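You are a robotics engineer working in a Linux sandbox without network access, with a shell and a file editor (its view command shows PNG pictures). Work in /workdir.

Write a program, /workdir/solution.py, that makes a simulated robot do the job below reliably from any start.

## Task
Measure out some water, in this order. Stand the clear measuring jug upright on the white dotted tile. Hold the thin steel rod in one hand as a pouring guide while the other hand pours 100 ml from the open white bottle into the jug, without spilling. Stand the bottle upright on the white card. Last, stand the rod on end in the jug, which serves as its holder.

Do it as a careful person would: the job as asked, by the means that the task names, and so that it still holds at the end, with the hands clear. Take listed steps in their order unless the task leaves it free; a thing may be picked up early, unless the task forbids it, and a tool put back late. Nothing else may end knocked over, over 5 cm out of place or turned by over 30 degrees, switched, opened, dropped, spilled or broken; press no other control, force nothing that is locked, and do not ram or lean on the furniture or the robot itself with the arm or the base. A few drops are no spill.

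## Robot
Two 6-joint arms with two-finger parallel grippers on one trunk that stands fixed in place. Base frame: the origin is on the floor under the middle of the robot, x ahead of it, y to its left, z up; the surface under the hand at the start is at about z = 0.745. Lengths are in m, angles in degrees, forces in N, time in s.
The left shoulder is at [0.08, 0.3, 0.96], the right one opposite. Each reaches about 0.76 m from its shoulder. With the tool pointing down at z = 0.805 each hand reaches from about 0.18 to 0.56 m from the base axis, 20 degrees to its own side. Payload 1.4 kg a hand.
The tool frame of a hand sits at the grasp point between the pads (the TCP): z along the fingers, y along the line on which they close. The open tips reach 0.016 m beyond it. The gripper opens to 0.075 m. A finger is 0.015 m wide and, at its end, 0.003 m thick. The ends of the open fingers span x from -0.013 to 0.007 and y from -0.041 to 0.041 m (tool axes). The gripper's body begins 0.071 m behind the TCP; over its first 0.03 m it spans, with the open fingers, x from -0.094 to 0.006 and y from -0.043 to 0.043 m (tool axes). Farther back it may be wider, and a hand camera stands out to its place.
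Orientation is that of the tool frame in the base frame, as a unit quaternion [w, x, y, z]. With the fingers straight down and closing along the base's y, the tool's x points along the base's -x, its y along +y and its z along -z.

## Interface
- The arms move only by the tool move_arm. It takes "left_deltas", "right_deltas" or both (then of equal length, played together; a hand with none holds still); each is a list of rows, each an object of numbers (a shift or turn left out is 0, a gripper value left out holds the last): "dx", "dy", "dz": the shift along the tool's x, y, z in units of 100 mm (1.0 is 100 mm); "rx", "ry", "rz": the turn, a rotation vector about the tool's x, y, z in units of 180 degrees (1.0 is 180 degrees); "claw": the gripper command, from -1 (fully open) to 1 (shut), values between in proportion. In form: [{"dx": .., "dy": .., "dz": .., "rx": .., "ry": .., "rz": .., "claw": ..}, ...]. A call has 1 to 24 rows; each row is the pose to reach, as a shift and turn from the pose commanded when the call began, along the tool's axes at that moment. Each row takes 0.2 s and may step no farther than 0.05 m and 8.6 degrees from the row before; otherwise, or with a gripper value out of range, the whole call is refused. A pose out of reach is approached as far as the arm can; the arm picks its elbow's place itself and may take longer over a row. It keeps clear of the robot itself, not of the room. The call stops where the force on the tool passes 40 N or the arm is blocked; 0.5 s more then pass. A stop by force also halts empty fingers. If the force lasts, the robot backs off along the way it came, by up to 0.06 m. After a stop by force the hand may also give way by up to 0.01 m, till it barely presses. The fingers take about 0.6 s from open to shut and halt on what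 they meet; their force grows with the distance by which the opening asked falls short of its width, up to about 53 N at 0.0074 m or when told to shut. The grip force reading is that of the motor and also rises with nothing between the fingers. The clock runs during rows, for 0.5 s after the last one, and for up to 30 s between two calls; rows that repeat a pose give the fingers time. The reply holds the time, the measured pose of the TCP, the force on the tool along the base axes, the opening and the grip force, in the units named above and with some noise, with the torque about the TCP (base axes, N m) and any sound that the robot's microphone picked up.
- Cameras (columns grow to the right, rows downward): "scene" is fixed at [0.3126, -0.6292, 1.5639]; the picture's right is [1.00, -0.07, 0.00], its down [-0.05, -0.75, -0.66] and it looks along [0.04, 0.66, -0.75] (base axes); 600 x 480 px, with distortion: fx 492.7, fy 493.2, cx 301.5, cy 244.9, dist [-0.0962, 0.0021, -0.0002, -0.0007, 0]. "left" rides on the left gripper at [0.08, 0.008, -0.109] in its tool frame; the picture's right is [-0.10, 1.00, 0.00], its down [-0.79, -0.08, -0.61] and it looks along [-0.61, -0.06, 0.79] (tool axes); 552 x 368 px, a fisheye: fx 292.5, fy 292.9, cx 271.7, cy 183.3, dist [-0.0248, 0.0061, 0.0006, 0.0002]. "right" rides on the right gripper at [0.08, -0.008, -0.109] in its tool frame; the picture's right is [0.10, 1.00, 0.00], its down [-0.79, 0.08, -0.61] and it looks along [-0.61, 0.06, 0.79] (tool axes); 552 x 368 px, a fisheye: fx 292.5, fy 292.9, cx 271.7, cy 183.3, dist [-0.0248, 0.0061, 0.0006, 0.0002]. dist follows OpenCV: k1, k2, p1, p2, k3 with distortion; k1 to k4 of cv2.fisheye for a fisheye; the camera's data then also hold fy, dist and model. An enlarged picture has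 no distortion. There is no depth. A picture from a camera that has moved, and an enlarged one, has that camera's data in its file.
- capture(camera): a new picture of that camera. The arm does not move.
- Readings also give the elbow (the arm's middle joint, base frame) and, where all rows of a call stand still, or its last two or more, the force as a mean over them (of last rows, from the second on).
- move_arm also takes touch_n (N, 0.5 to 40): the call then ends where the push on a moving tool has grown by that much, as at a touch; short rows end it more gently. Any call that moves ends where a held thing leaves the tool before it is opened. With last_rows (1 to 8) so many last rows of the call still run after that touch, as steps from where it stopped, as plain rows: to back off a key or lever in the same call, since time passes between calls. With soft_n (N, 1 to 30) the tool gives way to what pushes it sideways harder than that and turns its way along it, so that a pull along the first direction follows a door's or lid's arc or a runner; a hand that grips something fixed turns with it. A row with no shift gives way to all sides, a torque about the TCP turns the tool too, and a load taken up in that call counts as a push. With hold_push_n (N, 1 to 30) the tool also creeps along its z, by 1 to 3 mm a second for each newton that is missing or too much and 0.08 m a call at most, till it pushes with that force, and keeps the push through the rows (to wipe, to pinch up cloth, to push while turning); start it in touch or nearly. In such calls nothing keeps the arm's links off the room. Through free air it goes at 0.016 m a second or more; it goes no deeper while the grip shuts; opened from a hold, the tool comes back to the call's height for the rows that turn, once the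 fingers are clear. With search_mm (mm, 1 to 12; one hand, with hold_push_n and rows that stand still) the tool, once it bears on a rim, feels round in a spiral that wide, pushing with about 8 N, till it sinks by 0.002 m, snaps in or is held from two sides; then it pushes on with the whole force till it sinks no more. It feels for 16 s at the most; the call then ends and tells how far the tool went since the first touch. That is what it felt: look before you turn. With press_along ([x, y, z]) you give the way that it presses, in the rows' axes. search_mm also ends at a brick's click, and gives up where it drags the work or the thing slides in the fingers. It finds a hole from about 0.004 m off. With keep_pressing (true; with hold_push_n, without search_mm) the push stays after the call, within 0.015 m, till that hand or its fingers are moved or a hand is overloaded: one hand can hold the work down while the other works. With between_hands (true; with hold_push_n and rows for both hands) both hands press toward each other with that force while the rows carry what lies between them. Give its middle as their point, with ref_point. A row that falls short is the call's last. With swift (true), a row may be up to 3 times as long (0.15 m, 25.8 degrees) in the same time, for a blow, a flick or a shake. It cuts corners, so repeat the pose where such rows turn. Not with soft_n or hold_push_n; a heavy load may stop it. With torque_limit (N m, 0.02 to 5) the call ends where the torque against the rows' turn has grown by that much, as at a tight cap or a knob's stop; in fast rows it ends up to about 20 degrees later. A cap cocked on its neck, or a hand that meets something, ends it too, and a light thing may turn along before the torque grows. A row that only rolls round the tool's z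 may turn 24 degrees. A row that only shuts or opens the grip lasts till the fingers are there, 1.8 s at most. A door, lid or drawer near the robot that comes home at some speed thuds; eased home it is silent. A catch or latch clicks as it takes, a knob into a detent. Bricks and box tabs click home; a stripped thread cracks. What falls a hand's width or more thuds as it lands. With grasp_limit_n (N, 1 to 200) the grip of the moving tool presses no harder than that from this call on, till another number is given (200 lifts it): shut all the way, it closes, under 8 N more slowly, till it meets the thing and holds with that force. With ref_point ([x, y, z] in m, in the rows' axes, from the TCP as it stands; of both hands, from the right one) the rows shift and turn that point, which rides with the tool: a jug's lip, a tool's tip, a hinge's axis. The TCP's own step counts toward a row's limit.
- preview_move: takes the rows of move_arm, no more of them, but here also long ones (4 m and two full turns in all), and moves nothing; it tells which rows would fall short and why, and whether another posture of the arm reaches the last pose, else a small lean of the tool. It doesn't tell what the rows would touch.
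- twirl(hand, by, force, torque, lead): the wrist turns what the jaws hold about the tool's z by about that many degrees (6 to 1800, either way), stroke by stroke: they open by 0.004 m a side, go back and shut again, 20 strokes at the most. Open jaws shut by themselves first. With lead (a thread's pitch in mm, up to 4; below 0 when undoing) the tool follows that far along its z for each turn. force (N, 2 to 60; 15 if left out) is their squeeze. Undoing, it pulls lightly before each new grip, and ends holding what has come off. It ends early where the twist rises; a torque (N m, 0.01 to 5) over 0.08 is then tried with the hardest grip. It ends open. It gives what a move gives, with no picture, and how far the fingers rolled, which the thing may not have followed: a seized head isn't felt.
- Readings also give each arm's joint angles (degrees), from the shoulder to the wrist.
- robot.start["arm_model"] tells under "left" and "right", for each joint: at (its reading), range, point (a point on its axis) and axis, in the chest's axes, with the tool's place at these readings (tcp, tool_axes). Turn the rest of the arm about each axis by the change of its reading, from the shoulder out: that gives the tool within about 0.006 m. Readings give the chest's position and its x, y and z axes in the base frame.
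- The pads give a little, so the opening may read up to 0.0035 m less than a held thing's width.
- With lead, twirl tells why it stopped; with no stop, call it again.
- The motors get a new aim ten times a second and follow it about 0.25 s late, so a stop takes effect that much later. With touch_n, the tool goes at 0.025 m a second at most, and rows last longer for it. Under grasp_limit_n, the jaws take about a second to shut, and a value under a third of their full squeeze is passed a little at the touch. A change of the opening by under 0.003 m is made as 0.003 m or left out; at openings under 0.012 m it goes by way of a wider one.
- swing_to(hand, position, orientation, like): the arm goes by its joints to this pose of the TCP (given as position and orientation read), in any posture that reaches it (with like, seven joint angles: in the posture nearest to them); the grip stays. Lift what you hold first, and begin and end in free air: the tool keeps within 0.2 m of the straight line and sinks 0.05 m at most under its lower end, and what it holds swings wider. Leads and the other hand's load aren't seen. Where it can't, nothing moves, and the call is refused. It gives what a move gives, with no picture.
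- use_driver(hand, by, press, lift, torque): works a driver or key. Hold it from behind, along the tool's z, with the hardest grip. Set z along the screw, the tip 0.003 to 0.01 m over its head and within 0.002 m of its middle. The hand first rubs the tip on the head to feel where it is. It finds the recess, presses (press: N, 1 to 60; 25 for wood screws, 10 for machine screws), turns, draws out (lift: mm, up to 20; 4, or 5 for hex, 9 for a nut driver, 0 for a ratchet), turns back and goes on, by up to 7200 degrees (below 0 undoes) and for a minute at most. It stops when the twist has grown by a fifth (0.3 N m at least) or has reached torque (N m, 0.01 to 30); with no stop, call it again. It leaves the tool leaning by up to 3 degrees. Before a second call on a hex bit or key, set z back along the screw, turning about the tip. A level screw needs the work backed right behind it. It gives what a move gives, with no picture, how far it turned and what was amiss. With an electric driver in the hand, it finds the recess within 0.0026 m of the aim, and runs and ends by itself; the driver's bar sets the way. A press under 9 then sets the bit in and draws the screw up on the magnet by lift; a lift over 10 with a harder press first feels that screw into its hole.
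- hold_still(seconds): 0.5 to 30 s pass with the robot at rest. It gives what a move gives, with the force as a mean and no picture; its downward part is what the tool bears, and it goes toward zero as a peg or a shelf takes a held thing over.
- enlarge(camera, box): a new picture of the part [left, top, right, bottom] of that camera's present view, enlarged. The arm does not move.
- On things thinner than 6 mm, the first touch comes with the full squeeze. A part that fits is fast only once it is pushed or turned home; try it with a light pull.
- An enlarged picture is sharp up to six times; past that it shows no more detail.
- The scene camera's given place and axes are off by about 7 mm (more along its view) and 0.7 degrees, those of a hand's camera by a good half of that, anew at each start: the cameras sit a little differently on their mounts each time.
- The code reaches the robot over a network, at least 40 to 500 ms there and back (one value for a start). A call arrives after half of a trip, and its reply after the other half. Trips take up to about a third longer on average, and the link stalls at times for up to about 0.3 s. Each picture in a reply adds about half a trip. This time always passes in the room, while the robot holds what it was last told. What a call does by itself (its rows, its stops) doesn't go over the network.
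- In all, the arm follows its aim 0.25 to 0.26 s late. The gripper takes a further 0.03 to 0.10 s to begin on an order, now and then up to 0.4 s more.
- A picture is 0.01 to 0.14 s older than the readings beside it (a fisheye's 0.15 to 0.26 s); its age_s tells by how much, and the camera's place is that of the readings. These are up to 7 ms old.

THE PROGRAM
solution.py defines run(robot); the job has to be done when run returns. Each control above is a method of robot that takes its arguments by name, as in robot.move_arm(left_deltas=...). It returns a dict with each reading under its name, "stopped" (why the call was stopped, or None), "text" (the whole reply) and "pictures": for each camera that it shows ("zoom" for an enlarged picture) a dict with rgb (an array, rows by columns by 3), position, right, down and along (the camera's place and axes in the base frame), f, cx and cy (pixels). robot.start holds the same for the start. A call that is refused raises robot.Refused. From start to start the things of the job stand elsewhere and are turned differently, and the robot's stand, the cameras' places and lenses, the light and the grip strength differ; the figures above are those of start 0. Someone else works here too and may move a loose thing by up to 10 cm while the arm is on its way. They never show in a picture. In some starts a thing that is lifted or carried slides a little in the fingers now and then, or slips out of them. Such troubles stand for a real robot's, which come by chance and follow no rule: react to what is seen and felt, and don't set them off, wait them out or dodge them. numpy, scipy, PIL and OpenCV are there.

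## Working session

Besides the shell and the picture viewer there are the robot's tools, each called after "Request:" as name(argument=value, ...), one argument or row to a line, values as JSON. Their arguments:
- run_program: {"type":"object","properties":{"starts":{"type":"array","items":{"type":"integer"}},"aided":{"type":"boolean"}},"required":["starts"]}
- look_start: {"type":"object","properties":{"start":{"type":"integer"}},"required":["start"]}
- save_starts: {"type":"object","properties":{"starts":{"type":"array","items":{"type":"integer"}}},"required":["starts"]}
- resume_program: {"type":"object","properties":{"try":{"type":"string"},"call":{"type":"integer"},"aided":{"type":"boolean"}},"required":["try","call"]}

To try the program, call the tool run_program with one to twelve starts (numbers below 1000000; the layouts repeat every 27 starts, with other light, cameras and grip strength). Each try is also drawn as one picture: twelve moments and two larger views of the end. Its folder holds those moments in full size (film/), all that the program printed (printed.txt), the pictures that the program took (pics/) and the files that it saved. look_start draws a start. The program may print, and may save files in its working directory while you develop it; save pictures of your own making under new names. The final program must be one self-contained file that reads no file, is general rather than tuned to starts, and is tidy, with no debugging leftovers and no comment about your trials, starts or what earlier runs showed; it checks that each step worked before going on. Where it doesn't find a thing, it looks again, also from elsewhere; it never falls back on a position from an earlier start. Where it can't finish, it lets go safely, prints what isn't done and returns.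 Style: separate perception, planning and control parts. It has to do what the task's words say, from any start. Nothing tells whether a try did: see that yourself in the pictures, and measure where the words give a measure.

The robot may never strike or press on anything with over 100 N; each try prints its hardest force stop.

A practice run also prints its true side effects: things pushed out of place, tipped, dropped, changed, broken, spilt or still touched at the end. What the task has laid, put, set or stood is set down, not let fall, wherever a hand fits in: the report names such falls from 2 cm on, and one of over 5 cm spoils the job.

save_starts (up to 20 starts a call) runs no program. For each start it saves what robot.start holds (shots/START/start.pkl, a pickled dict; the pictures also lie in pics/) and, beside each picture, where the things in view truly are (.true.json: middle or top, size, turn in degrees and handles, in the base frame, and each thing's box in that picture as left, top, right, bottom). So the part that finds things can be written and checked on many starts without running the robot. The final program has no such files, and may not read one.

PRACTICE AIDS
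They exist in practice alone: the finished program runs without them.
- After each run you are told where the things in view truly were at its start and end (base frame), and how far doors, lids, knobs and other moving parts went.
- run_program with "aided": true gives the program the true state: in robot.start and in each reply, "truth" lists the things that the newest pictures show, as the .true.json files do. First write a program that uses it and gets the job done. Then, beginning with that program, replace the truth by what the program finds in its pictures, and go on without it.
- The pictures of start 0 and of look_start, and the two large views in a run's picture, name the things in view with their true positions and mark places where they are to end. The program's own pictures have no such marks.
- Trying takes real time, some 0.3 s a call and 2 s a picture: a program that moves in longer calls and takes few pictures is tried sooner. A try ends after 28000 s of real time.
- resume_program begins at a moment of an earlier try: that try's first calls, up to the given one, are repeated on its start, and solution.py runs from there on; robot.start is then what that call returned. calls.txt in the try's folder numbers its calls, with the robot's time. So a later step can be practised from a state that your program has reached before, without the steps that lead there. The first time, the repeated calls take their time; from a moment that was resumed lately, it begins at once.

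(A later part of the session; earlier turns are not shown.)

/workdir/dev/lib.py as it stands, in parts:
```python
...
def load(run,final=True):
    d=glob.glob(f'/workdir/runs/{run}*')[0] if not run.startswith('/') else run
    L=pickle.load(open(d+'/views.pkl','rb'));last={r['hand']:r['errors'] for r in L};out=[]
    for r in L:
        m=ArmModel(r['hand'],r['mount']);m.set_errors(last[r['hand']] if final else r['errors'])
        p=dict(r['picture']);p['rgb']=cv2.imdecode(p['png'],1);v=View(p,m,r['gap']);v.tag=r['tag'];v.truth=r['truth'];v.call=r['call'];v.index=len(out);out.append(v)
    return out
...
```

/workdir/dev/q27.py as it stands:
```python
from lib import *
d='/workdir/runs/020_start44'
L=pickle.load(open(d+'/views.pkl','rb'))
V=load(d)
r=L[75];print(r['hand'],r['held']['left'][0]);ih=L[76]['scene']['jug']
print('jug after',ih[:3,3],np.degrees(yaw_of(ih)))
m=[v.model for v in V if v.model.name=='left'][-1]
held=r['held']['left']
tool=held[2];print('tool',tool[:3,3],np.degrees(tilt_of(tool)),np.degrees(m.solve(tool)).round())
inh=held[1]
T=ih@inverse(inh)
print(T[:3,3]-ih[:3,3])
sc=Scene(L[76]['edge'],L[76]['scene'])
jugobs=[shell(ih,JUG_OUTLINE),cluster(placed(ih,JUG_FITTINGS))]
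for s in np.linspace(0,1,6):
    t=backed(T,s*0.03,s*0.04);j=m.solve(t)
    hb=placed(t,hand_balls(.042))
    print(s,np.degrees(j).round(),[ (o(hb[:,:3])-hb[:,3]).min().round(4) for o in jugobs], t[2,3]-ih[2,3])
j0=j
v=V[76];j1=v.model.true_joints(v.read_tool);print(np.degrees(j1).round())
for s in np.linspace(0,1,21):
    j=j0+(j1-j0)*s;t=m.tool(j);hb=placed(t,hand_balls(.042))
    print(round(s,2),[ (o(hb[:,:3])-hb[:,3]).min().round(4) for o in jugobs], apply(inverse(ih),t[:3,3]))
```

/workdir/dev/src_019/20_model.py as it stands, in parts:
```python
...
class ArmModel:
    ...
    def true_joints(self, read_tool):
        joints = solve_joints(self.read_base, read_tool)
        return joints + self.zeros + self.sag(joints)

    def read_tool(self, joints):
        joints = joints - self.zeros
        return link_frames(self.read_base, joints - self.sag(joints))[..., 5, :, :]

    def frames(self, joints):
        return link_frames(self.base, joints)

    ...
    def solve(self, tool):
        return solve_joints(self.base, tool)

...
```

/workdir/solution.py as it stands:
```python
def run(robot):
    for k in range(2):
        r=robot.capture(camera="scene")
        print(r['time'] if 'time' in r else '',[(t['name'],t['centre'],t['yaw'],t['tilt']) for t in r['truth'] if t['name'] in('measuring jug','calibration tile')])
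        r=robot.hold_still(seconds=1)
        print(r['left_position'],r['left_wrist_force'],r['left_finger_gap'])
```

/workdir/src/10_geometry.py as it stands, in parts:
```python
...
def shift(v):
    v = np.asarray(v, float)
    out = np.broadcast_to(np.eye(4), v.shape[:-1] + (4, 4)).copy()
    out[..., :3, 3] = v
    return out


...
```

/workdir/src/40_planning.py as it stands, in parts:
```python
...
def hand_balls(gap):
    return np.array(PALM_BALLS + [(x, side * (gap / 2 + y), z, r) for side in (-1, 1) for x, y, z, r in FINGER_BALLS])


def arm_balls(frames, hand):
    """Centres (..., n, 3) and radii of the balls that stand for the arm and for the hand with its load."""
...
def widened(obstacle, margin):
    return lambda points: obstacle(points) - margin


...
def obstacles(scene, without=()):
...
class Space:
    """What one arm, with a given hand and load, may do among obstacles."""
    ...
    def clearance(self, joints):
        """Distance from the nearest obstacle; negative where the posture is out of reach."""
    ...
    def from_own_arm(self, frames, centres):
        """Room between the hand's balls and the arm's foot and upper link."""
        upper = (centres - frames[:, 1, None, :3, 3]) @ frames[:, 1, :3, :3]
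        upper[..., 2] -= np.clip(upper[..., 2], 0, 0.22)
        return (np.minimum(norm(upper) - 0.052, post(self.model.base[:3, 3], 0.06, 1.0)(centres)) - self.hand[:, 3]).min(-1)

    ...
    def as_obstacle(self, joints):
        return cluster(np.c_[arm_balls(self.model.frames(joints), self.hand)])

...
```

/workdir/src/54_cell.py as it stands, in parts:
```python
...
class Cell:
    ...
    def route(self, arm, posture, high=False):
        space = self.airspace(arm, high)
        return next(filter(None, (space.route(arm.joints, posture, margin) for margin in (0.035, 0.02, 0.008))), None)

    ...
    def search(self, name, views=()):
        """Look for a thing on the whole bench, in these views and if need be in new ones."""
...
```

Request:
resume_program(
  try="020_start44",
  call=167,
  aided=true,
)

```text
start 44: the program ran to its end; ended at 294 s after 4 calls; force stops 0; side effects: none; picture: runs/021_start44/film.png
truly, at the start (base frame, m): measuring jug middle [0.631, 0.007, 0.817], turned 166.0 degrees; calibration tile middle [0.418, -0.125, 0.753], turned -36.0 degrees; extension bar middle [0.422, 0.126, 0.754], turned 87.0 degrees; water bottle middle [0.379, -0.283, 0.839], turned -42.0 degrees; index card middle [0.555, -0.164, 0.746], turned 112.0 degrees; bottle cap middle [0.63, 0.27, 0.753], turned 0.0 degrees
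truly, at the end (base frame, m): measuring jug middle [0.407, -0.122, 0.833], turned 157.0 degrees; calibration tile middle [0.418, -0.125, 0.753], turned -36.0 degrees; extension bar middle [0.422, 0.126, 0.754], turned 87.0 degrees; water bottle middle [0.379, -0.282, 0.839], turned -42.0 degrees; index card middle [0.555, -0.164, 0.746], turned 112.0 degrees
 [('measuring jug', [0.407, -0.122, 0.833], 157.0, 0), ('calibration tile', [0.418, -0.125, 0.753], -36.0, 0)]
[0.3803, -0.0886, 0.9547] [-0.5, 4.5, -0.6] 0.0416
 [('measuring jug', [0.407, -0.122, 0.833], 157.0, 0), ('calibration tile', [0.418, -0.125, 0.753], -36.0, 0)]
[0.3803, -0.0888, 0.9547] [-0.2, 3.6, -1.9] 0.0416
```

Request:
resume_program(
  try="020_start44",
  call=168,
  aided=true,
)

```text
start 44: the program ran to its end; ended at 297 s after 4 calls; force stops 0; side effects: none; picture: runs/022_start44/film.png
truly, at the start (base frame, m): measuring jug middle [0.631, 0.007, 0.817], turned 166.0 degrees; calibration tile middle [0.418, -0.125, 0.753], turned -36.0 degrees; extension bar middle [0.422, 0.126, 0.754], turned 87.0 degrees; water bottle middle [0.379, -0.283, 0.839], turned -42.0 degrees; index card middle [0.555, -0.164, 0.746], turned 112.0 degrees; bottle cap middle [0.63, 0.27, 0.753], turned 0.0 degrees
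truly, at the end (base frame, m): measuring jug middle [0.416, -0.148, 0.833], turned 161.0 degrees; calibration tile middle [0.418, -0.125, 0.753], turned -36.0 degrees; extension bar middle [0.422, 0.126, 0.754], turned 87.0 degrees; water bottle middle [0.379, -0.282, 0.839], turned -42.0 degrees; index card middle [0.555, -0.164, 0.746], turned 112.0 degrees
 [('measuring jug', [0.416, -0.148, 0.833], 161.0, 0), ('calibration tile', [0.418, -0.125, 0.753], -36.0, 0)]
[0.4188, -0.1315, 0.9625] [2.8, -3.5, 1.3] 0.0416
 [('measuring jug', [0.416, -0.148, 0.833], 161.0, 0), ('calibration tile', [0.418, -0.125, 0.753], -36.0, 0)]
[0.4189, -0.1314, 0.9625] [2.6, -4.7, 0.3] 0.0416
```

```bash
cd /workdir/dev && cat >> q27.py <<'E'
print('----')
rp=shift([0.3803,-0.0886,0.9547]);rp[:3,:3]=m.read_tool(j0)[:3,:3]
print(m.read_tool(j0)[:3,3])
ja=m.true_joints(rp);print(np.degrees(ja).round(1),m.tool(ja)[:3,3],m.tool(j0)[:3,3])
obs=obstacles(sc)
print(list(sc.poses))
for s in np.linspace(0,1,11):
    j=ja+(j1-ja)*s
    sp=Space(m,hand_balls(.042),obs)
    fr=m.frames(j[None]);c,rr=arm_balls(fr,sp.hand)
    off=((fr[:, 4, :3, 3] - fr[:, 0, :3, 3])[:, None] @ fr[:, 0, :3, :1]).ravel()-.07
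    print(round(s,1),off.round(3),sp.from_own_arm(fr,c[:,-len(sp.hand):]).round(3),np.array([(o(c)-rr).min() for o in obs]).round(3))
E
python3 q27.py | sed -n '/----/,$p'; cat ../src/20_model.py
```

```text
----
[ 0.3754 -0.0799  0.9482]
[-64.2  43.7  61.3  65.   58.8 -82.7] [ 0.3876 -0.0812  0.9525] [ 0.3826 -0.0725  0.946 ]
['tile', 'bottle', 'card', 'rod', 'cap', 'jug']
0.0 [0.397] [0.215] [0.168 0.083 0.147 0.32  0.124 0.178 0.129 0.21  0.427 0.035 0.051]
0.1 [0.397] [0.218] [0.173 0.09  0.153 0.313 0.12  0.168 0.127 0.203 0.424 0.024 0.044]
0.2 [0.396] [0.221] [0.175 0.098 0.159 0.303 0.117 0.159 0.126 0.198 0.422 0.014 0.038]
0.3 [0.395] [0.224] [0.169 0.107 0.165 0.294 0.116 0.153 0.125 0.196 0.422 0.008 0.033]
0.4 [0.394] [0.227] [0.165 0.118 0.171 0.284 0.112 0.149 0.125 0.197 0.424 0.008 0.031]
0.5 [0.393] [0.229] [0.163 0.13  0.177 0.276 0.102 0.147 0.126 0.199 0.416 0.013 0.03 ]
0.6 [0.392] [0.231] [0.163 0.14  0.182 0.268 0.087 0.147 0.123 0.204 0.408 0.018 0.032]
0.7 [0.39] [0.234] [0.165 0.142 0.187 0.26  0.072 0.149 0.121 0.21  0.402 0.024 0.035]
0.8 [0.389] [0.236] [0.169 0.143 0.192 0.253 0.06  0.153 0.121 0.217 0.397 0.03  0.04 ]
0.9 [0.387] [0.238] [0.175 0.144 0.197 0.246 0.049 0.159 0.122 0.223 0.393 0.037 0.047]
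1.0 [0.385] [0.24] [0.183 0.145 0.202 0.24  0.04  0.167 0.123 0.227 0.39  0.045 0.054]
# ======================================================================================
# Arm model
# ======================================================================================

SIDES = {"left": 1, "right": -1}
FULL_GAP = 0.075
# Joints: base yaw, shoulder, elbow, wrist pitch, wrist yaw, roll.
JOINT_PLACES = np.array([[0, 0, 0], [0.02, 0, 0], [0, 0, 0.264], [0.245, 0, 0.06], [0.074, 0, 0], [0, 0, 0]])
JOINT_AXES = (Z, Y, Y, Y, Z, X)
JOINT_ZEROS = np.array([0, 0, math.pi / 2, 0, 0, 0])
# The limits keep away from the stretched elbow and from the wrist's singular posture.
JOINT_LOW = rad([-140, -84, 34, -85, -77, -116])
JOINT_HIGH = rad([140, 114, 171, 85, 77, 116])
FLANGE_TO_TOOL = turn(Y, math.pi / 2) @ shift([0.044, 0, 0.1663])
LINK_MASSES = ((1, (0, 0, 0.13), 1.4), (2, (0.12, 0, 0.055), 1.0), (3, (0.06, 0, 0.05), 0.45),
               (4, (0, 0, 0), 0.4), (5, (-0.044, 0, -0.1), 0.7))
JOINT_FLEX = rad([0, 0.036, 0, 0.39, 0, 0])  # per N m
JOINT_PLAY = rad([0, 0.21, 0.2, 0.12, 0.17, 0])
# Expected size of the errors: base turn and shift, joint zeros, camera turn and shift.
ERROR_SIZES = np.r_[rad([0.3, 1, 0.6]), 0.014, 0.004, 0.004, rad([0.1, 0.6, 0.8, 3, 2, 3]),
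                    rad([0.3, 0.3, 0.3]), 0.003, 0.003, 0.005]


def tool_pose(position, azimuth, pitch, roll=0.0):
    """Tool that points towards the azimuth, pitched down; at roll 0 its camera is on the lower side."""
    return shift(position) @ turn(Z, azimuth) @ turn(Y, pitch) @ turn(X, roll) @ turn(Y, math.pi / 2)


def link_frames(base, joints):
    """Frames of the six links, the last being the tool: (..., 6, 4, 4)."""
    joints = np.asarray(joints) - JOINT_ZEROS
    frames, frame = [], base
    for i in range(6):
        frame = frame @ shift(JOINT_PLACES[i]) @ turn(JOINT_AXES[i], joints[..., i])
        frames.append(frame)
    frames[-1] = frames[-1] @ FLANGE_TO_TOOL
    return np.stack(frames, -3)


def solve_joints(base, tool):
    """Closed-form inverse kinematics with the elbow up; NaN where the arm is too short."""
    flange = inverse(base) @ tool @ inverse(FLANGE_TO_TOOL)
    yaw = np.arctan2(flange[..., 1, 3], flange[..., 0, 3])
    flange = turn(Z, -yaw) @ flange
    pitch = np.arctan2(-flange[..., 2, 0], flange[..., 0, 0])
    wrist_yaw = np.arcsin(np.clip(flange[..., 1, 0], -1, 1))
    rest = turn(Z, -wrist_yaw) @ turn(Y, -pitch) @ flange
    roll = np.arctan2(rest[..., 2, 1], rest[..., 1, 1])
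    out = flange[..., 0, 3] - JOINT_PLACES[1, 0] - JOINT_PLACES[4, 0] * np.cos(pitch)
    high = flange[..., 2, 3] + JOINT_PLACES[4, 0] * np.sin(pitch)
    upper, fore = norm(JOINT_PLACES[2]), norm(JOINT_PLACES[3])
    cosine = (out ** 2 + high ** 2 - upper ** 2 - fore ** 2) / (2 * upper * fore)
    bend = np.arccos(np.where(np.abs(cosine) <= 1, cosine, np.nan))
    shoulder = np.arctan2(out, high) - np.arctan2(fore * np.sin(bend), upper + fore * np.cos(bend))
    elbow = bend + math.atan2(JOINT_PLACES[3, 2], JOINT_PLACES[3, 0])
    return np.stack([yaw, shoulder, elbow, wrap(pitch - shoulder - elbow + math.pi / 2), wrist_yaw, roll], -1)


class ArmModel:
    """Relates what an arm reads to where it truly is."""

    def __init__(self, name, camera_mount):
        self.name = name
        self.read_base = shift([0.06, 0.3 * SIDES[name], 0.96])
        self.read_mount = camera_mount
        self.set_errors(np.zeros(len(ERROR_SIZES)))

    def set_errors(self, errors):
        self.errors = errors
        self.base = self.read_base @ twist(errors[0:3], errors[3:6])
        self.zeros = errors[6:12]
        self.mount = self.read_mount @ twist(errors[12:15], errors[15:18])

    def sag(self, joints):
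        frames = link_frames(self.read_base, joints)
        torque = np.zeros(np.shape(joints))
        for link, centre, mass in LINK_MASSES:
            place = frames[..., link, :3, :3] @ np.array(centre, float) + frames[..., link, :3, 3]
            for i in range(1, min(link, 4) + 1):
                moment = np.cross(place - frames[..., i, :3, 3], -9.81 * mass * UP)
                torque[..., i] += (moment * frames[..., i, :3, JOINT_AXES[i]]).sum(-1)
        return JOINT_FLEX * torque + JOINT_PLAY * np.tanh(torque / 0.08)

    def true_joints(self, read_tool):
        joints = solve_joints(self.read_base, read_tool)
        return joints + self.zeros + self.sag(joints)

    def read_tool(self, joints):
        joints = joints - self.zeros
        return link_frames(self.read_base, joints - self.sag(joints))[..., 5, :, :]

    def frames(self, joints):
        return link_frames(self.base, joints)

    def tool(self, joints):
        return self.frames(joints)[..., 5, :, :]

    def solve(self, tool):
        return solve_joints(self.base, tool)

    def slack(self, joints):
        """Angle left to the nearest joint limit; negative if out of reach."""
        joints = joints - self.zeros
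        return np.nan_to_num(np.minimum(joints - JOINT_LOW, JOINT_HIGH - joints).min(-1), nan=-1.0)


def calibrate(models, sightings):
    """Fit the arms' errors to sightings of the tile's dots, each a view and the pose found in it.

    Returns the pose of the dots, up to a half turn, and each sighting's misfit.
    """
    first = sightings[0][1]
    joints, in_camera = [], []
    for view, pose in sightings:
        read = solve_joints(view.model.read_base, view.read_tool)
        joints.append(read + view.model.sag(read))
        in_camera.append(inverse(view.pose) @ pose @ turn(Z, 0.0 if pose[:3, 0] @ first[:3, 0] > 0 else math.pi))
    joints, in_camera = np.array(joints), np.array(in_camera)

    def dots_pose(values):
        return shift([values[-3], values[-2], TILE_TOP]) @ turn(Z, values[-1])

    def misfits(values):
        rows = np.zeros((len(sightings), 6))
        for model, errors in zip(models, values[:-3].reshape(len(models), -1)):
            model.set_errors(errors * ERROR_SIZES)
            own = np.array([view.model is model for view, _ in sightings])
            spin, way = difference(model.tool(joints[own] + model.zeros) @ model.mount @ in_camera[own], dots_pose(values))
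            rows[own] = np.c_[spin / rad(0.13), way / 0.0007]
        return rows

    guess = np.r_[np.zeros(len(ERROR_SIZES) * len(models)), first[:2, 3], yaw_of(first)]
    values = least_squares(lambda v: np.r_[misfits(v).ravel(), v[:-3]], guess, x_scale="jac").x
    return dots_pose(values), np.sqrt((misfits(values) ** 2).mean(1))
```

```bash
cd /workdir/dev && cat >> q27.py <<'E'
print('=====')
mr=[v.model for v in V if v.model.name=='right'][-1]
jr=mr.solve(L[76]['held']['right'][2])
body=Space(mr,hand_balls(.075),[]).as_obstacle(jr)
sp=Space(m,hand_balls(.042),obs+[widened(body,.03)])
print(sp.clearance([ja,j1]))
for k in range(8):
    for margin in (.035,.02,.008):
        r=sp.route(ja,j1,margin)
        if r: break
    cs=[j0,*r];P=np.vstack([np.linspace(a,b,20) for a,b in zip(cs,cs[1:])])
    print(margin,len(r),np.degrees(r[0]).round(),Space(m,hand_balls(.042),jugobs).clearance(P).min().round(3))
E
python3 q27.py | sed -n '/=====/,$p'
```

```text
=====
[-0.0008  0.0396]
0.035 2 [-56.  31.  76.  43.  25. -85.] 0.018
0.035 2 [-60.  35.  70.  52.  44. -86.] 0.029
0.035 2 [-48.  33.  71.  47.  23. -76.] 0.026
0.035 2 [-50.  28.  73.  33.   4. -82.] 0.022
0.035 2 [-60.  34.  72.  47.  39. -91.] 0.024
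0.035 2 [-56.  31.  69.  34.  19. -73.] 0.027
0.035 2 [-55.  32.  70.  50.  28. -86.] 0.029
0.035 2 [-47.  32.  74.  38.  10. -89.] 0.01
```

```bash
cd /workdir && for r in 020_start29 020_start34 020_start36 020_start39 020_start41 020_start45 020_start48; do echo "== $r"; grep -E "pour bearing|gauge usable|level tilt" runs/$r/printed.txt | sed -E "s/\[([0-9]+) t([0-9]+) v[0-9]+\]/t\2/; s/'//g" | awk '/level tilt/ {if ($5+0<1.5 && $5+0>-1.5 && NF<9) {z=z" "$4; next}} {if (z!="") {print "   zero:" z; z=""}; print}' | cut -c1-210; done
```

```text
== 020_start29
t516 pour bearing 120 back 0.003 slant 34 bottle 116.0 -0.9
t540 gauge usable 25
   zero: 65.8 71.6 75.0 77.3 79.4 81.2 83.1 84.9
t606 level tilt 86.8 24.2 ml [-5.2/0.273, 52.4/0.227, 9.8/0.128, 32.1/0.010, 25.7/0.009, 26.9/0.011, 24.9/0.011, 25.9/0.008]
t632 level tilt 88.7 60.9 ml [39.3/0.343, 12.4/0.405, 68.8/0.011, 69.2/0.017, 62.5/0.008, 62.2/0.008, 62.7/0.008, 62.8/0.009]
t652 level tilt 90.0 79.0 ml [68.1/0.048, 87.4/0.020, 81.8/0.007, 82.0/0.008, 79.4/0.008, 79.5/0.008]
t668 level tilt 87.0 86.0 ml [86.8/0.009, 87.4/0.008, 87.8/0.008, 88.3/0.010]
t683 level tilt 87.4 91.6 ml [93.2/0.011, 92.7/0.010, 93.3/0.009, 93.6/0.008]
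t699 level tilt 87.7 93.0 ml [94.8/0.009, 94.1/0.009, 94.6/0.008, 95.5/0.007]
t714 level tilt 87.9 94.8 ml [96.3/0.011, 96.8/0.007, 96.6/0.009, 96.1/0.009]
t730 level tilt 88.1 98.4 ml [98.8/0.010, 100.1/0.008, 99.9/0.008, 101.3/0.011]
t743 level tilt 88.1 99.9 ml [101.9/0.010, 101.5/0.007, 101.5/0.008, 101.5/0.008]
== 020_start34
t531 pour bearing 130 back 0.003 slant 34 bottle 117.0 -0.9
t566 gauge usable 29
   zero: 65.8 71.5 75.0 77.3 79.4 81.2 83.1 84.9
t648 level tilt 86.8 31.4 ml [3.6/0.188, 26.4/0.067, 38.3/0.170, 41.3/0.115, 34.1/0.222, 36.7/0.084, 32.3/0.008, 31.8/0.006, 32.0/0.006, 33.0/0.007]
t668 level tilt 88.7 59.5 ml [26.4/0.311, 61.1/0.024, 59.0/0.006, 59.4/0.007, 62.4/0.006]
t702 level tilt 90.0 99.5 ml [95.7/0.039, 97.7/0.041, 93.2/0.055, 105.0/0.028, 101.7/0.031, 100.3/0.010, 100.3/0.008, 100.4/0.008, 100.2/0.010]
t716 level tilt 90.0 99.9 ml [100.7/0.009, 101.0/0.009, 99.9/0.010, 100.8/0.008]
== 020_start36
t357 pour bearing 140 back 0.003 slant 42 bottle 116.0 -0.9
t387 gauge usable 28
   zero: 65.8 71.5 75.0 77.3 79.4 81.2 83.1 84.9
t452 level tilt 86.8 20.0 ml [3.7/0.126, -4.3/0.176, 18.8/0.059, 28.4/0.099, 18.9/0.049, 25.0/0.082, 22.5/0.070, 19.9/0.010, 18.6/0.017, 18.8/0.014, 18.7/0.014]
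t486 level tilt 88.7 69.2 ml [56.1/0.397, 4.5/0.408, -21.1/0.353, 57.4/0.038, 72.2/0.107, 65.3/0.039, 69.2/0.046, 66.0/0.055, 66.8/0.023, 69.0/0.045, 67.9/0.024, 67.8/0.050]
t520 level tilt 89.7 79.7 ml [73.1/0.038, 75.4/0.043, 75.5/0.049, 78.5/0.049, 79.9/0.032, 79.3/0.058, 77.5/0.068, 81.0/0.030, 74.3/0.019, 73.8/0.022, 75.7/0.013, 83.7/0.055]
t534 level tilt 86.7 80.6 ml [79.4/0.012, 79.1/0.017, 80.7/0.018, 78.8/0.016]
t548 level tilt 86.9 82.4 ml [82.0/0.018, 80.7/0.012, 81.4/0.016, 80.3/0.018]
t562 level tilt 87.0 86.9 ml [86.2/0.010, 85.3/0.011, 85.8/0.012, 85.0/0.015]
t576 level tilt 87.3 88.2 ml [86.5/0.014, 87.1/0.016, 87.2/0.019, 86.4/0.016]
t589 level tilt 87.5 89.6 ml [88.3/0.015, 88.3/0.014, 89.3/0.020, 88.2/0.018]
t603 level tilt 87.6 90.5 ml [89.0/0.016, 88.7/0.010, 89.3/0.017, 89.7/0.017]
t617 level tilt 87.8 91.4 ml [90.0/0.015, 89.5/0.016, 90.2/0.015, 90.5/0.021]
t631 level tilt 88.0 95.6 ml [94.9/0.014, 94.3/0.024, 94.2/0.017, 93.7/0.014]
t645 level tilt 88.3 97.1 ml [96.0/0.020, 95.6/0.017, 96.5/0.019, 95.0/0.019]
t659 level tilt 88.4 97.9 ml [96.1/0.016, 97.0/0.015, 96.1/0.018, 97.6/0.023]
t670 level tilt 88.4 97.4 ml [96.4/0.016, 95.7/0.014, 96.9/0.017, 95.7/0.015]
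== 020_start39
t379 pour bearing 160 back 0.018 slant 18 bottle 115.0 0.9
t410 gauge usable 21
   zero: 65.8
t421 level tilt 71.5 -1.7 ml [-1.7/0.011]
t425 level tilt 75.0 -1.9 ml [-2.8/0.009]
t429 level tilt 77.3 -1.6 ml [-3.8/0.009]
   zero: 79.3 81.2 83.1
t445 level tilt 84.9 -1.9 ml [-4.3/0.015]
t480 level tilt 86.8 28.7 ml [-9.3/0.034, -20.0/0.106, 18.7/0.241, 83.2/0.186, 11.8/0.124, 36.5/0.102, 28.9/0.131, 24.8/0.062, -3.5/0.087, 27.8/0.167, 12.0/0.101, 34.3/0.120]
t509 level tilt 88.7 63.6 ml [70.4/0.267, 88.3/0.137, 58.5/0.039, 51.0/0.023, 58.4/0.038, 61.1/0.019, 61.2/0.028, 62.3/0.017, 58.7/0.015]
t538 level tilt 89.9 72.9 ml [67.0/0.024, 102.5/0.080, 78.3/0.082, 63.8/0.021, 74.3/0.018, 83.3/0.040, 72.9/0.018, 70.1/0.014, 68.9/0.014, 70.8/0.015]
t556 level tilt 90.8 93.2 ml [87.4/0.069, 90.6/0.050, 90.6/0.026, 90.8/0.027, 89.7/0.022, 92.4/0.022]
t570 level tilt 87.8 93.3 ml [88.6/0.014, 91.4/0.009, 90.6/0.017, 91.2/0.014]
t584 level tilt 88.0 94.4 ml [91.1/0.013, 92.1/0.015, 91.9/0.012, 93.9/0.019]
t598 level tilt 88.2 97.0 ml [94.5/0.014, 93.2/0.015, 95.4/0.013, 94.6/0.011]
t612 level tilt 88.4 96.9 ml [96.3/0.013, 93.1/0.012, 94.5/0.011, 94.5/0.013]
t626 level tilt 88.6 98.4 ml [95.1/0.011, 94.2/0.013, 97.4/0.010, 96.7/0.013]
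t637 level tilt 88.6 98.0 ml [97.1/0.010, 94.7/0.014, 95.4/0.017, 95.7/0.013]
== 020_start41
t361 pour bearing 160 back 0.003 slant 34 bottle 116.0 -0.9
t402 gauge usable 23
   zero: 65.8 71.5 75.0 77.3 79.4 81.2 83.1
t435 level tilt 84.9 1.9 ml [0.3/0.019]
t464 level tilt 86.8 41.7 ml [-4.9/0.211, 50.1/0.188, 25.3/0.048, 34.7/0.014, 35.3/0.015, 30.6/0.011, 39.7/0.018, 39.2/0.022, 43.8/0.017, 40.5/0.010]
t482 level tilt 88.7 72.3 ml [55.5/0.024, 57.1/0.023, 68.4/0.022, 69.8/0.010, 71.6/0.013, 72.7/0.012]
t510 level tilt 89.6 89.7 ml [91.7/0.072, 87.3/0.034, 90.8/0.024, 97.6/0.021, 98.5/0.019, 94.7/0.013, 88.5/0.010, 87.8/0.011, 88.4/0.011, 86.6/0.011]
t524 level tilt 86.6 90.8 ml [89.5/0.011, 90.3/0.011, 88.8/0.011, 88.2/0.010]
t538 level tilt 86.8 92.1 ml [89.5/0.009, 90.0/0.012, 90.9/0.011, 92.8/0.010]
t552 level tilt 86.9 94.0 ml [93.2/0.011, 91.2/0.011, 92.5/0.011, 92.1/0.008]
t565 level tilt 87.1 94.2 ml [92.4/0.008, 92.7/0.009, 91.7/0.016, 94.1/0.011]
t579 level tilt 87.3 96.8 ml [95.2/0.012, 95.8/0.009, 95.1/0.013, 95.1/0.011]
t593 level tilt 87.4 96.9 ml [95.3/0.009, 96.2/0.011, 95.2/0.006, 94.9/0.009]
t607 level tilt 87.6 99.0 ml [94.9/0.010, 99.0/0.010, 97.3/0.014, 97.4/0.009]
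t618 level tilt 87.6 99.3 ml [97.9/0.011, 99.9/0.012, 97.4/0.011, 96.6/0.009]
== 020_start45
t488 pour bearing 120 back 0.003 slant 42 bottle 118.0 -0.9
t523 gauge usable 30
   zero: 65.8 71.6 75.0 77.3
t545 level tilt 79.4 -1.5 ml [-1.8/0.014]
   zero: 81.2 83.1
t557 level tilt 84.9 2.3 ml [1.6/0.012]
   zero: 86.8
t582 level tilt 88.7 24.4 ml [-1.5/0.249, 38.7/0.120, 54.4/0.164, 27.2/0.020, 22.7/0.012, 24.8/0.011, 24.2/0.008]
t611 level tilt 90.7 66.2 ml [65.0/0.337, -21.1/0.250, 61.3/0.029, 61.2/0.032, 62.9/0.032, 61.2/0.029, 65.8/0.025, 66.9/0.024, 68.0/0.014, 65.2/0.015]
t629 level tilt 91.9 86.7 ml [81.6/0.094, 77.4/0.061, 86.6/0.028, 86.1/0.012, 87.6/0.012, 87.0/0.014]
t642 level tilt 88.9 86.9 ml [87.5/0.010, 86.4/0.008, 86.7/0.015, 87.4/0.010]
t656 level tilt 89.1 91.0 ml [91.2/0.014, 90.6/0.016, 92.6/0.014, 91.0/0.014]
t670 level tilt 89.3 91.8 ml [90.4/0.012, 93.4/0.010, 91.2/0.011, 92.7/0.012]
t684 level tilt 89.5 93.8 ml [92.9/0.011, 94.2/0.009, 93.7/0.010, 94.0/0.009]
t698 level tilt 89.7 90.5 ml [94.5/0.012, 89.8/0.012, 91.4/0.015, 89.6/0.014]
t712 level tilt 89.9 94.9 ml [94.8/0.014, 95.3/0.011, 93.4/0.016, 95.3/0.013]
t726 level tilt 90.2 97.0 ml [97.2/0.015, 95.7/0.014, 97.1/0.014, 97.2/0.008]
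t740 level tilt 90.4 98.5 ml [99.3/0.020, 98.6/0.017, 98.6/0.018, 98.7/0.014]
t751 level tilt 90.4 100.1 ml [101.1/0.018, 100.1/0.013, 98.7/0.012, 100.4/0.013]
== 020_start48
t558 pour bearing 120 back 0.003 slant 42 bottle 116.0 -0.9
t593 gauge usable 33
   zero: 65.8
t603 level tilt 71.5 3.6 ml [3.6/0.012]
   zero: 75.0 77.3
t616 level tilt 79.4 -3.9 ml [-2.3/0.010]
t620 level tilt 81.2 -3.2 ml [-3.7/0.012]
   zero: 83.1 84.9
t664 level tilt 86.8 47.8 ml [22.6/0.358, 48.5/0.306, 36.8/0.033, 39.9/0.036, 38.3/0.034, 39.6/0.034, 41.0/0.037, 44.8/0.031, 44.9/0.037, 47.9/0.026, 47.7/0.025, 43.5/0.029]
t699 level tilt 88.5 56.5 ml [48.8/0.036, 51.0/0.050, 51.5/0.050, 55.9/0.050, 57.9/0.040, 53.0/0.031, 52.4/0.026, 52.6/0.026, 53.8/0.030, 52.2/0.025, 51.8/0.029, 54.1/0.029]
t734 level tilt 89.9 100.2 ml [81.5/0.108, 84.6/0.080, 93.6/0.062, 94.7/0.056, 95.8/0.061, 87.2/0.103, 96.6/0.063, 98.1/0.039, 99.3/0.059, 98.8/0.065, 94.9/0.063, 96.2/0.054]
t768 level tilt 89.9 99.4 ml [95.8/0.047, 95.0/0.055, 95.1/0.054, 93.4/0.047, 95.9/0.052, 95.7/0.052, 95.7/0.058, 95.8/0.058, 94.1/0.049, 94.6/0.050, 96.0/0.049, 95.1/0.053]
```

```bash
cd /workdir/dev && grep -E "gauge usable|level tilt" ../runs/020_start48/printed.txt | cut -c1-50 | sed -n '1p;9,20p'; cat > q28.py <<'E'
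from lib import *
import re
d='/workdir/runs/020_start48'
L=pickle.load(open(d+'/views.pkl','rb'))
ls=[l for l in open(d+'/printed.txt') if 'level tilt' in l or 'gauge usable' in l]
idx=[int(re.search(r'v(\d+)\]',l).group(1)) for l in ls]
sel=[idx[0],idx[-4],idx[-3],idx[-2],idx[-1]-1,idx[-1]]
ims=[cv2.imdecode(L[i]['picture']['png'],1)[:,:,::-1] for i in sel]
print([im.shape for im in ims])
cv2.imwrite('a.png',np.vstack([np.hstack(ims[:3]),np.hstack(ims[3:])]))
E
python3 q28.py
```

```text
[343 t593 v138] gauge usable 33
[367 t628 v146] level tilt 84.9 0.1 ml ['-3.5/0.01
[392 t664 v158] level tilt 86.8 47.8 ml ['22.6/0.3
[417 t699 v170] level tilt 88.5 56.5 ml ['48.8/0.0
[442 t734 v182] level tilt 89.9 100.2 ml ['81.5/0.
[466 t768 v194] level tilt 89.9 99.4 ml ['95.8/0.0
[(552, 552, 3), (552, 552, 3), (552, 552, 3), (552, 552, 3), (552, 552, 3), (552, 552, 3)]
```

View /workdir/dev/a.png

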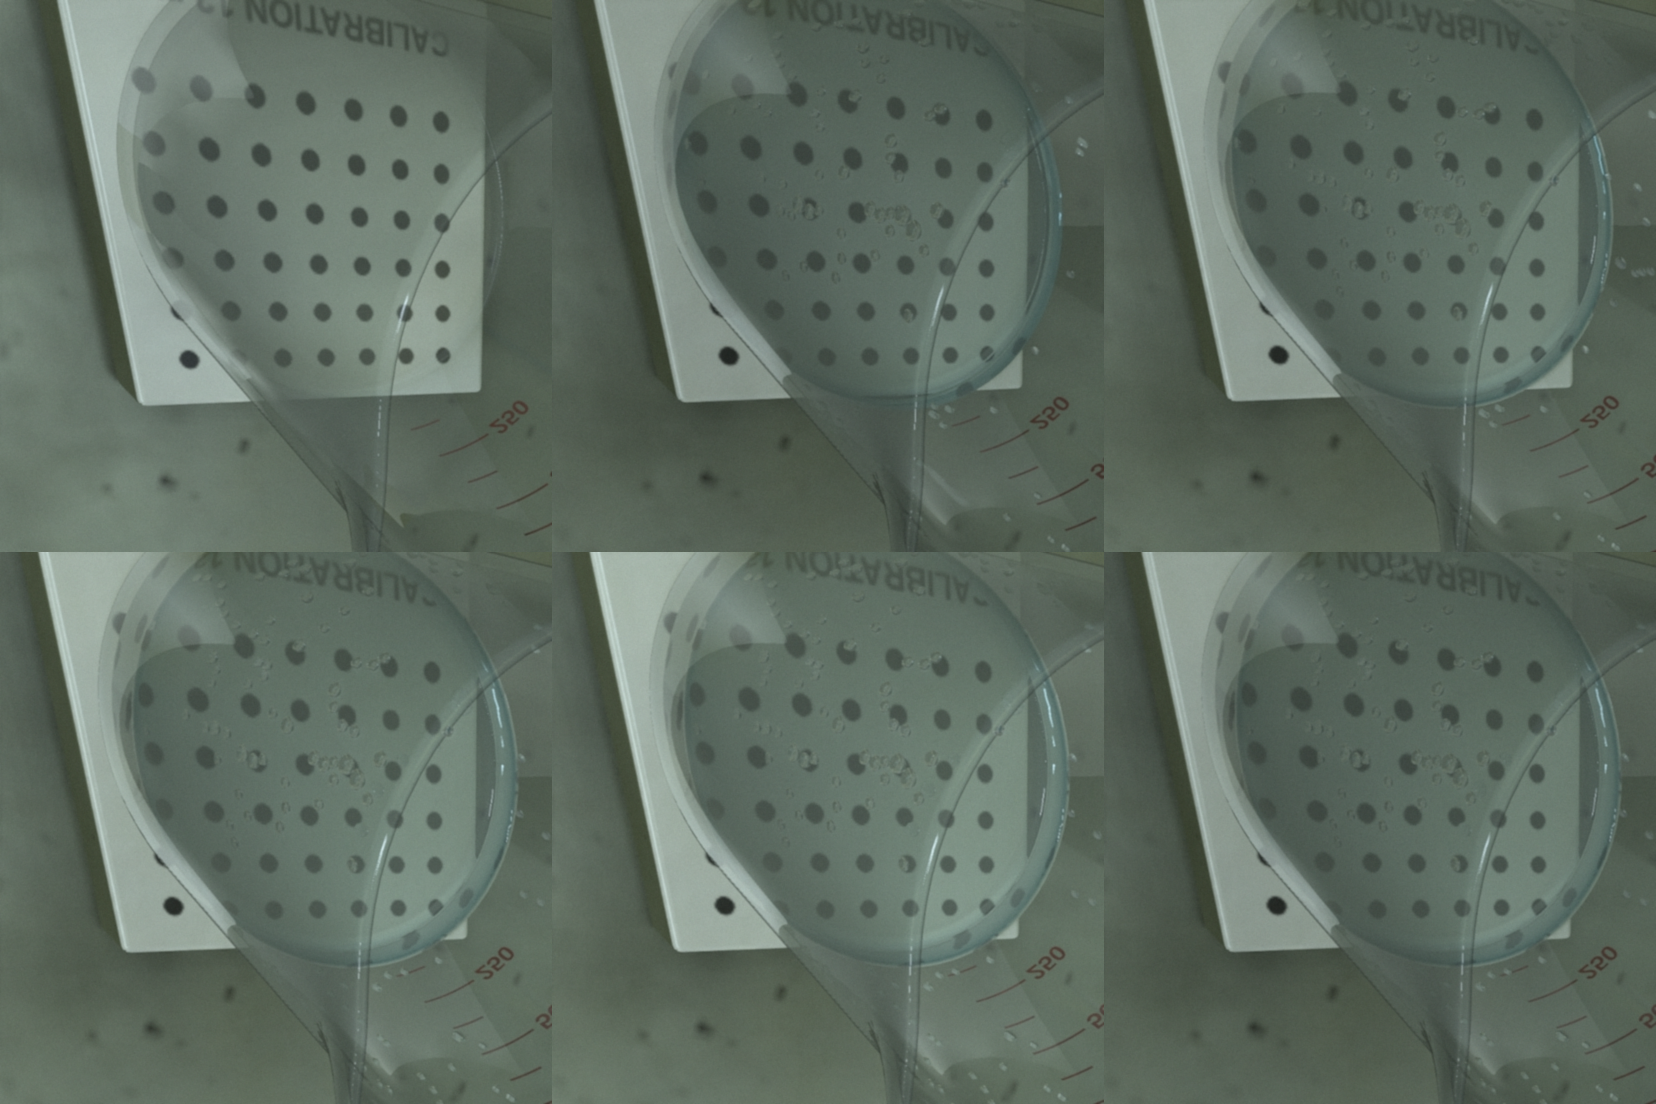

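```bash
cd /workdir && ls exp; cat mk.sh; for f in $(grep -l -i "tip\|spill" exp/*); do echo "--- $f"; wc -l $f; done; tail -40 runs/013_start2/solution.py | head -60; cat src/32_tile.py | sed -n 1,60p
```

```text
base.py
coll.py
e1.py
e2.py
e3.py
e4.py
e5.py
e6.py
e7.py
e8.py
lib4.py
tile.py
#!/bin/bash
# usage: mk.sh [extra files...]  -> solution.py (dev build with recorder)
cd /workdir; cat src/[0-6]*.py "$@" dev/rec.py > solution.py; python3 -c "import ast;ast.parse(open('solution.py').read())"
--- exp/e7.py
12 exp/e7.py
    _vinit(self,picture,model,gap)
    p={k:v for k,v in picture.items() if k!='rgb'};p['png']=cv2.imencode('.png',picture['rgb'])[1];j=_REC.get('job')
    self.index=len(_REC['views'])
    _REC['views'].append(dict(picture=p,hand=model.name,gap=gap,errors=model.errors.copy(),mount=model.read_mount,truth=_REC['truth'],call=_REC['calls'],tag=_REC['tag'],t=_REC.get('t'),
        scene=j and dict(j.scene.poses),edge=j and j.scene.bench_edge,held=j and {a.name:(a.held,a.in_hand,a.pose) for a in j.arms}))
View.__init__=_rec_view
def _vs(name,pose):
    "believed middle minus truth (mm), after the gauge offset"
    t=(_REC['truth'] or {}).get(_N[name])
    if not t: return ''
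    m=middle_of(name,pose)+(pose[:3,0]*.0143 if name=='jug' else 0)
    yaw=np.degrees(math.atan2(pose[1,2],pose[0,2]) if name=='rod' else yaw_of(pose))
    return f"err {((m-_REC['off']-t['centre'])*1e3).round(0)} yaw {yaw:.0f}/{t['yaw']:.0f} tilt {np.degrees(tilt_of(pose)):.1f}/{t['tilt']}"+('' if t.get('call')==_REC['calls'] else ' (old)')
def _wrap(owner,n,after=None):
    f=getattr(owner,n) if not isinstance(owner,dict) else owner[n]
    def g(*a,**k):
        r=f(*a,**k);after(r,*a);return r
    setattr(owner,n,g) if not isinstance(owner,dict) else owner.__setitem__(n,g)
def _p(*a): print(f"[{_REC['calls']} t{_REC['t']:.0f} v{len(_REC['views'])-1}]",*a)
_G=globals()
_wrap(_G,'find',lambda r,n,v,s:_p('find',n,len(v),f'{r[1]:.2f}',_vs(n,r[0])))
_wrap(_G,'jug_turn',lambda r,v,p:_p('  turn',f'{r[1]:.2f}',_vs('jug',r[0])))
_wrap(_G,'find_in_hand',lambda r,n,v,tool,g:_p('in hand',n,f'{r[1]:.2f}','change',(difference(r[0],g)[1]*1e3).round(1),np.degrees(difference(r[0],g)[0]).round(1),_vs(n,tool@r[0])))
_wrap(_G,'calibrate',lambda r,m,s:_p('calibrate',len(s),r[1].max().round(1),np.median(r[1]).round(1)))
def _tile(r,*a):
    if _REC['truth'] and not _REC['off'].any(): _REC['off']=np.r_[r[:2,3]-_REC['truth'][_N['tile']]['centre'][:2],0]
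    _p('tile',_REC['off'].round(4),_vs('tile',r))
_wrap(_G,'tile_from_dots',_tile)
_wrap(Arm,'grip',lambda r,a,*k:_p('grip',a.name,k,a.gap,a.reading('grip_force'),a.reading('wrist_force')))
_ginit=Cell.__init__
def _init(self,robot): _ginit(self,robot);_REC['job']=self
Cell.__init__=_init
_run=run
def run(robot):
    t=_time.time()
    if robot.start.get('truth'): _REC['truth']={x['name']:x for x in robot.start['truth']}
    try: _run(robot)
    except Exception: print(_tb.format_exc())
    finally:
        _pickle.dump(_REC['views'],open('views.pkl','wb'));print('real time',round(_time.time()-t),'cpu',round(_time.process_time()),'calls',_REC['calls'],'pictures',len(_REC['views']))
# ======================================================================================
# Perception: the tile
# ======================================================================================

DOT_PITCH, DOT_RADIUS = 0.012, 0.0023
TILE_DOTS = np.array([[(i - 3) * DOT_PITCH, (j - 2.5) * DOT_PITCH, 0] for i in range(7) for j in range(6)])
TILE_MIDDLE = np.array([0, -0.0085, 0])  # from the middle of the dots, towards the lettering


def dark_spots(view, near, reach=0.12, step=0.0005):
    """Places, level with the tile's top, of spots that look like its dots."""
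    points = sheet(shift([near[0], near[1], TILE_TOP]), reach, step)
    pixels = view.project(points)
    light = blur(np.log(sample(grey(view), pixels) + 10), 0.7 * DOT_RADIUS / step)
    xx, yy, xy = (cv2.Sobel(light, cv2.CV_32F, *order, scale=0.25) for order in ((2, 0), (0, 2), (1, 1)))
    strength = ((xx + yy) / 2 - np.hypot((xx - yy) / 2, xy)) * (DOT_RADIUS / step) ** 2
    peaks = (strength == cv2.dilate(strength, np.ones((13, 13)))) & (strength > 0.03) & view.usable(pixels)
    return points[peaks][np.argsort(-strength[peaks])[:150]]


def dot_lattice(spots):
    """Places of all of TILE_DOTS, up to a half turn, if enough of the spots lie in that pattern."""
    places = spots[:, :2]
    apart = norm(places[:, None] - places)
    for seed in np.argsort(np.abs(np.sort(apart, 1)[:, 1:5] - DOT_PITCH).sum(1))[:15]:
        steps = places[np.argsort(apart[seed])[1:5]] - places[seed]
        areas = steps[0, 0] * steps[:, 1] - steps[0, 1] * steps[:, 0]
        if not 0.6 < areas.max() / DOT_PITCH ** 2 < 1.6:
            continue
        cells = (places - places[seed]) @ np.linalg.inv(np.array([steps[0], steps[areas.argmax()]]))
        for reach, slack in ((1, 0.25), (2, 0.25), (3, 0.15), (6, 0.12), (6, 0.1)):
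            whole = np.round(cells)
            fits = (np.abs(cells - whole).max(1) < slack) & (np.abs(whole).max(1) <= reach)
            mapping = cv2.findHomography(places[fits], whole[fits])[0] if fits.sum() >= 6 else None
            if mapping is None:
                break
            cells = cv2.perspectiveTransform(places[None], mapping)[0]
        else:
            pattern = TILE_DOTS[:, :2] / DOT_PITCH + [3, 2.5]
            trials = np.array([turned + [i, j] for turned in (pattern, pattern[:, ::-1] * [-1, 1])
                               for i in range(-6, 7) for j in range(-6, 7)])
            counts = (norm(trials[:, :, None] - whole[fits]) < 0.1).any(2).sum(1)
            second, best = np.argsort(counts)[-2:]
            if counts[best] >= max(30, counts[second] + 3):
                found = cv2.perspectiveTransform(trials[best][None], np.linalg.inv(mapping))[0]
                return np.c_[found, spots[0, 2] + 0 * found[:, 0]]
    return None


def dot_offsets(image, pixels_of):
    """How far each dot lies from where it is expected, and how dark it is against the tile.

    pixels_of gives the pixels at which points in the frame of the dots are expected.
    """
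    window = sheet(np.eye(4), 0.0048, 0.0003).reshape(-1, 3)
    window = window[norm(window) < 0.0048]
    rim = norm(window) > 0.0038
    plane = np.c_[window[:, :2], np.ones(len(window))]
    light = sample(image, pixels_of(TILE_DOTS[:, None] + window))
    dark = 1 - light / np.maximum(light[:, rim] @ np.linalg.pinv(plane[rim]).T @ plane.T, 1)
```

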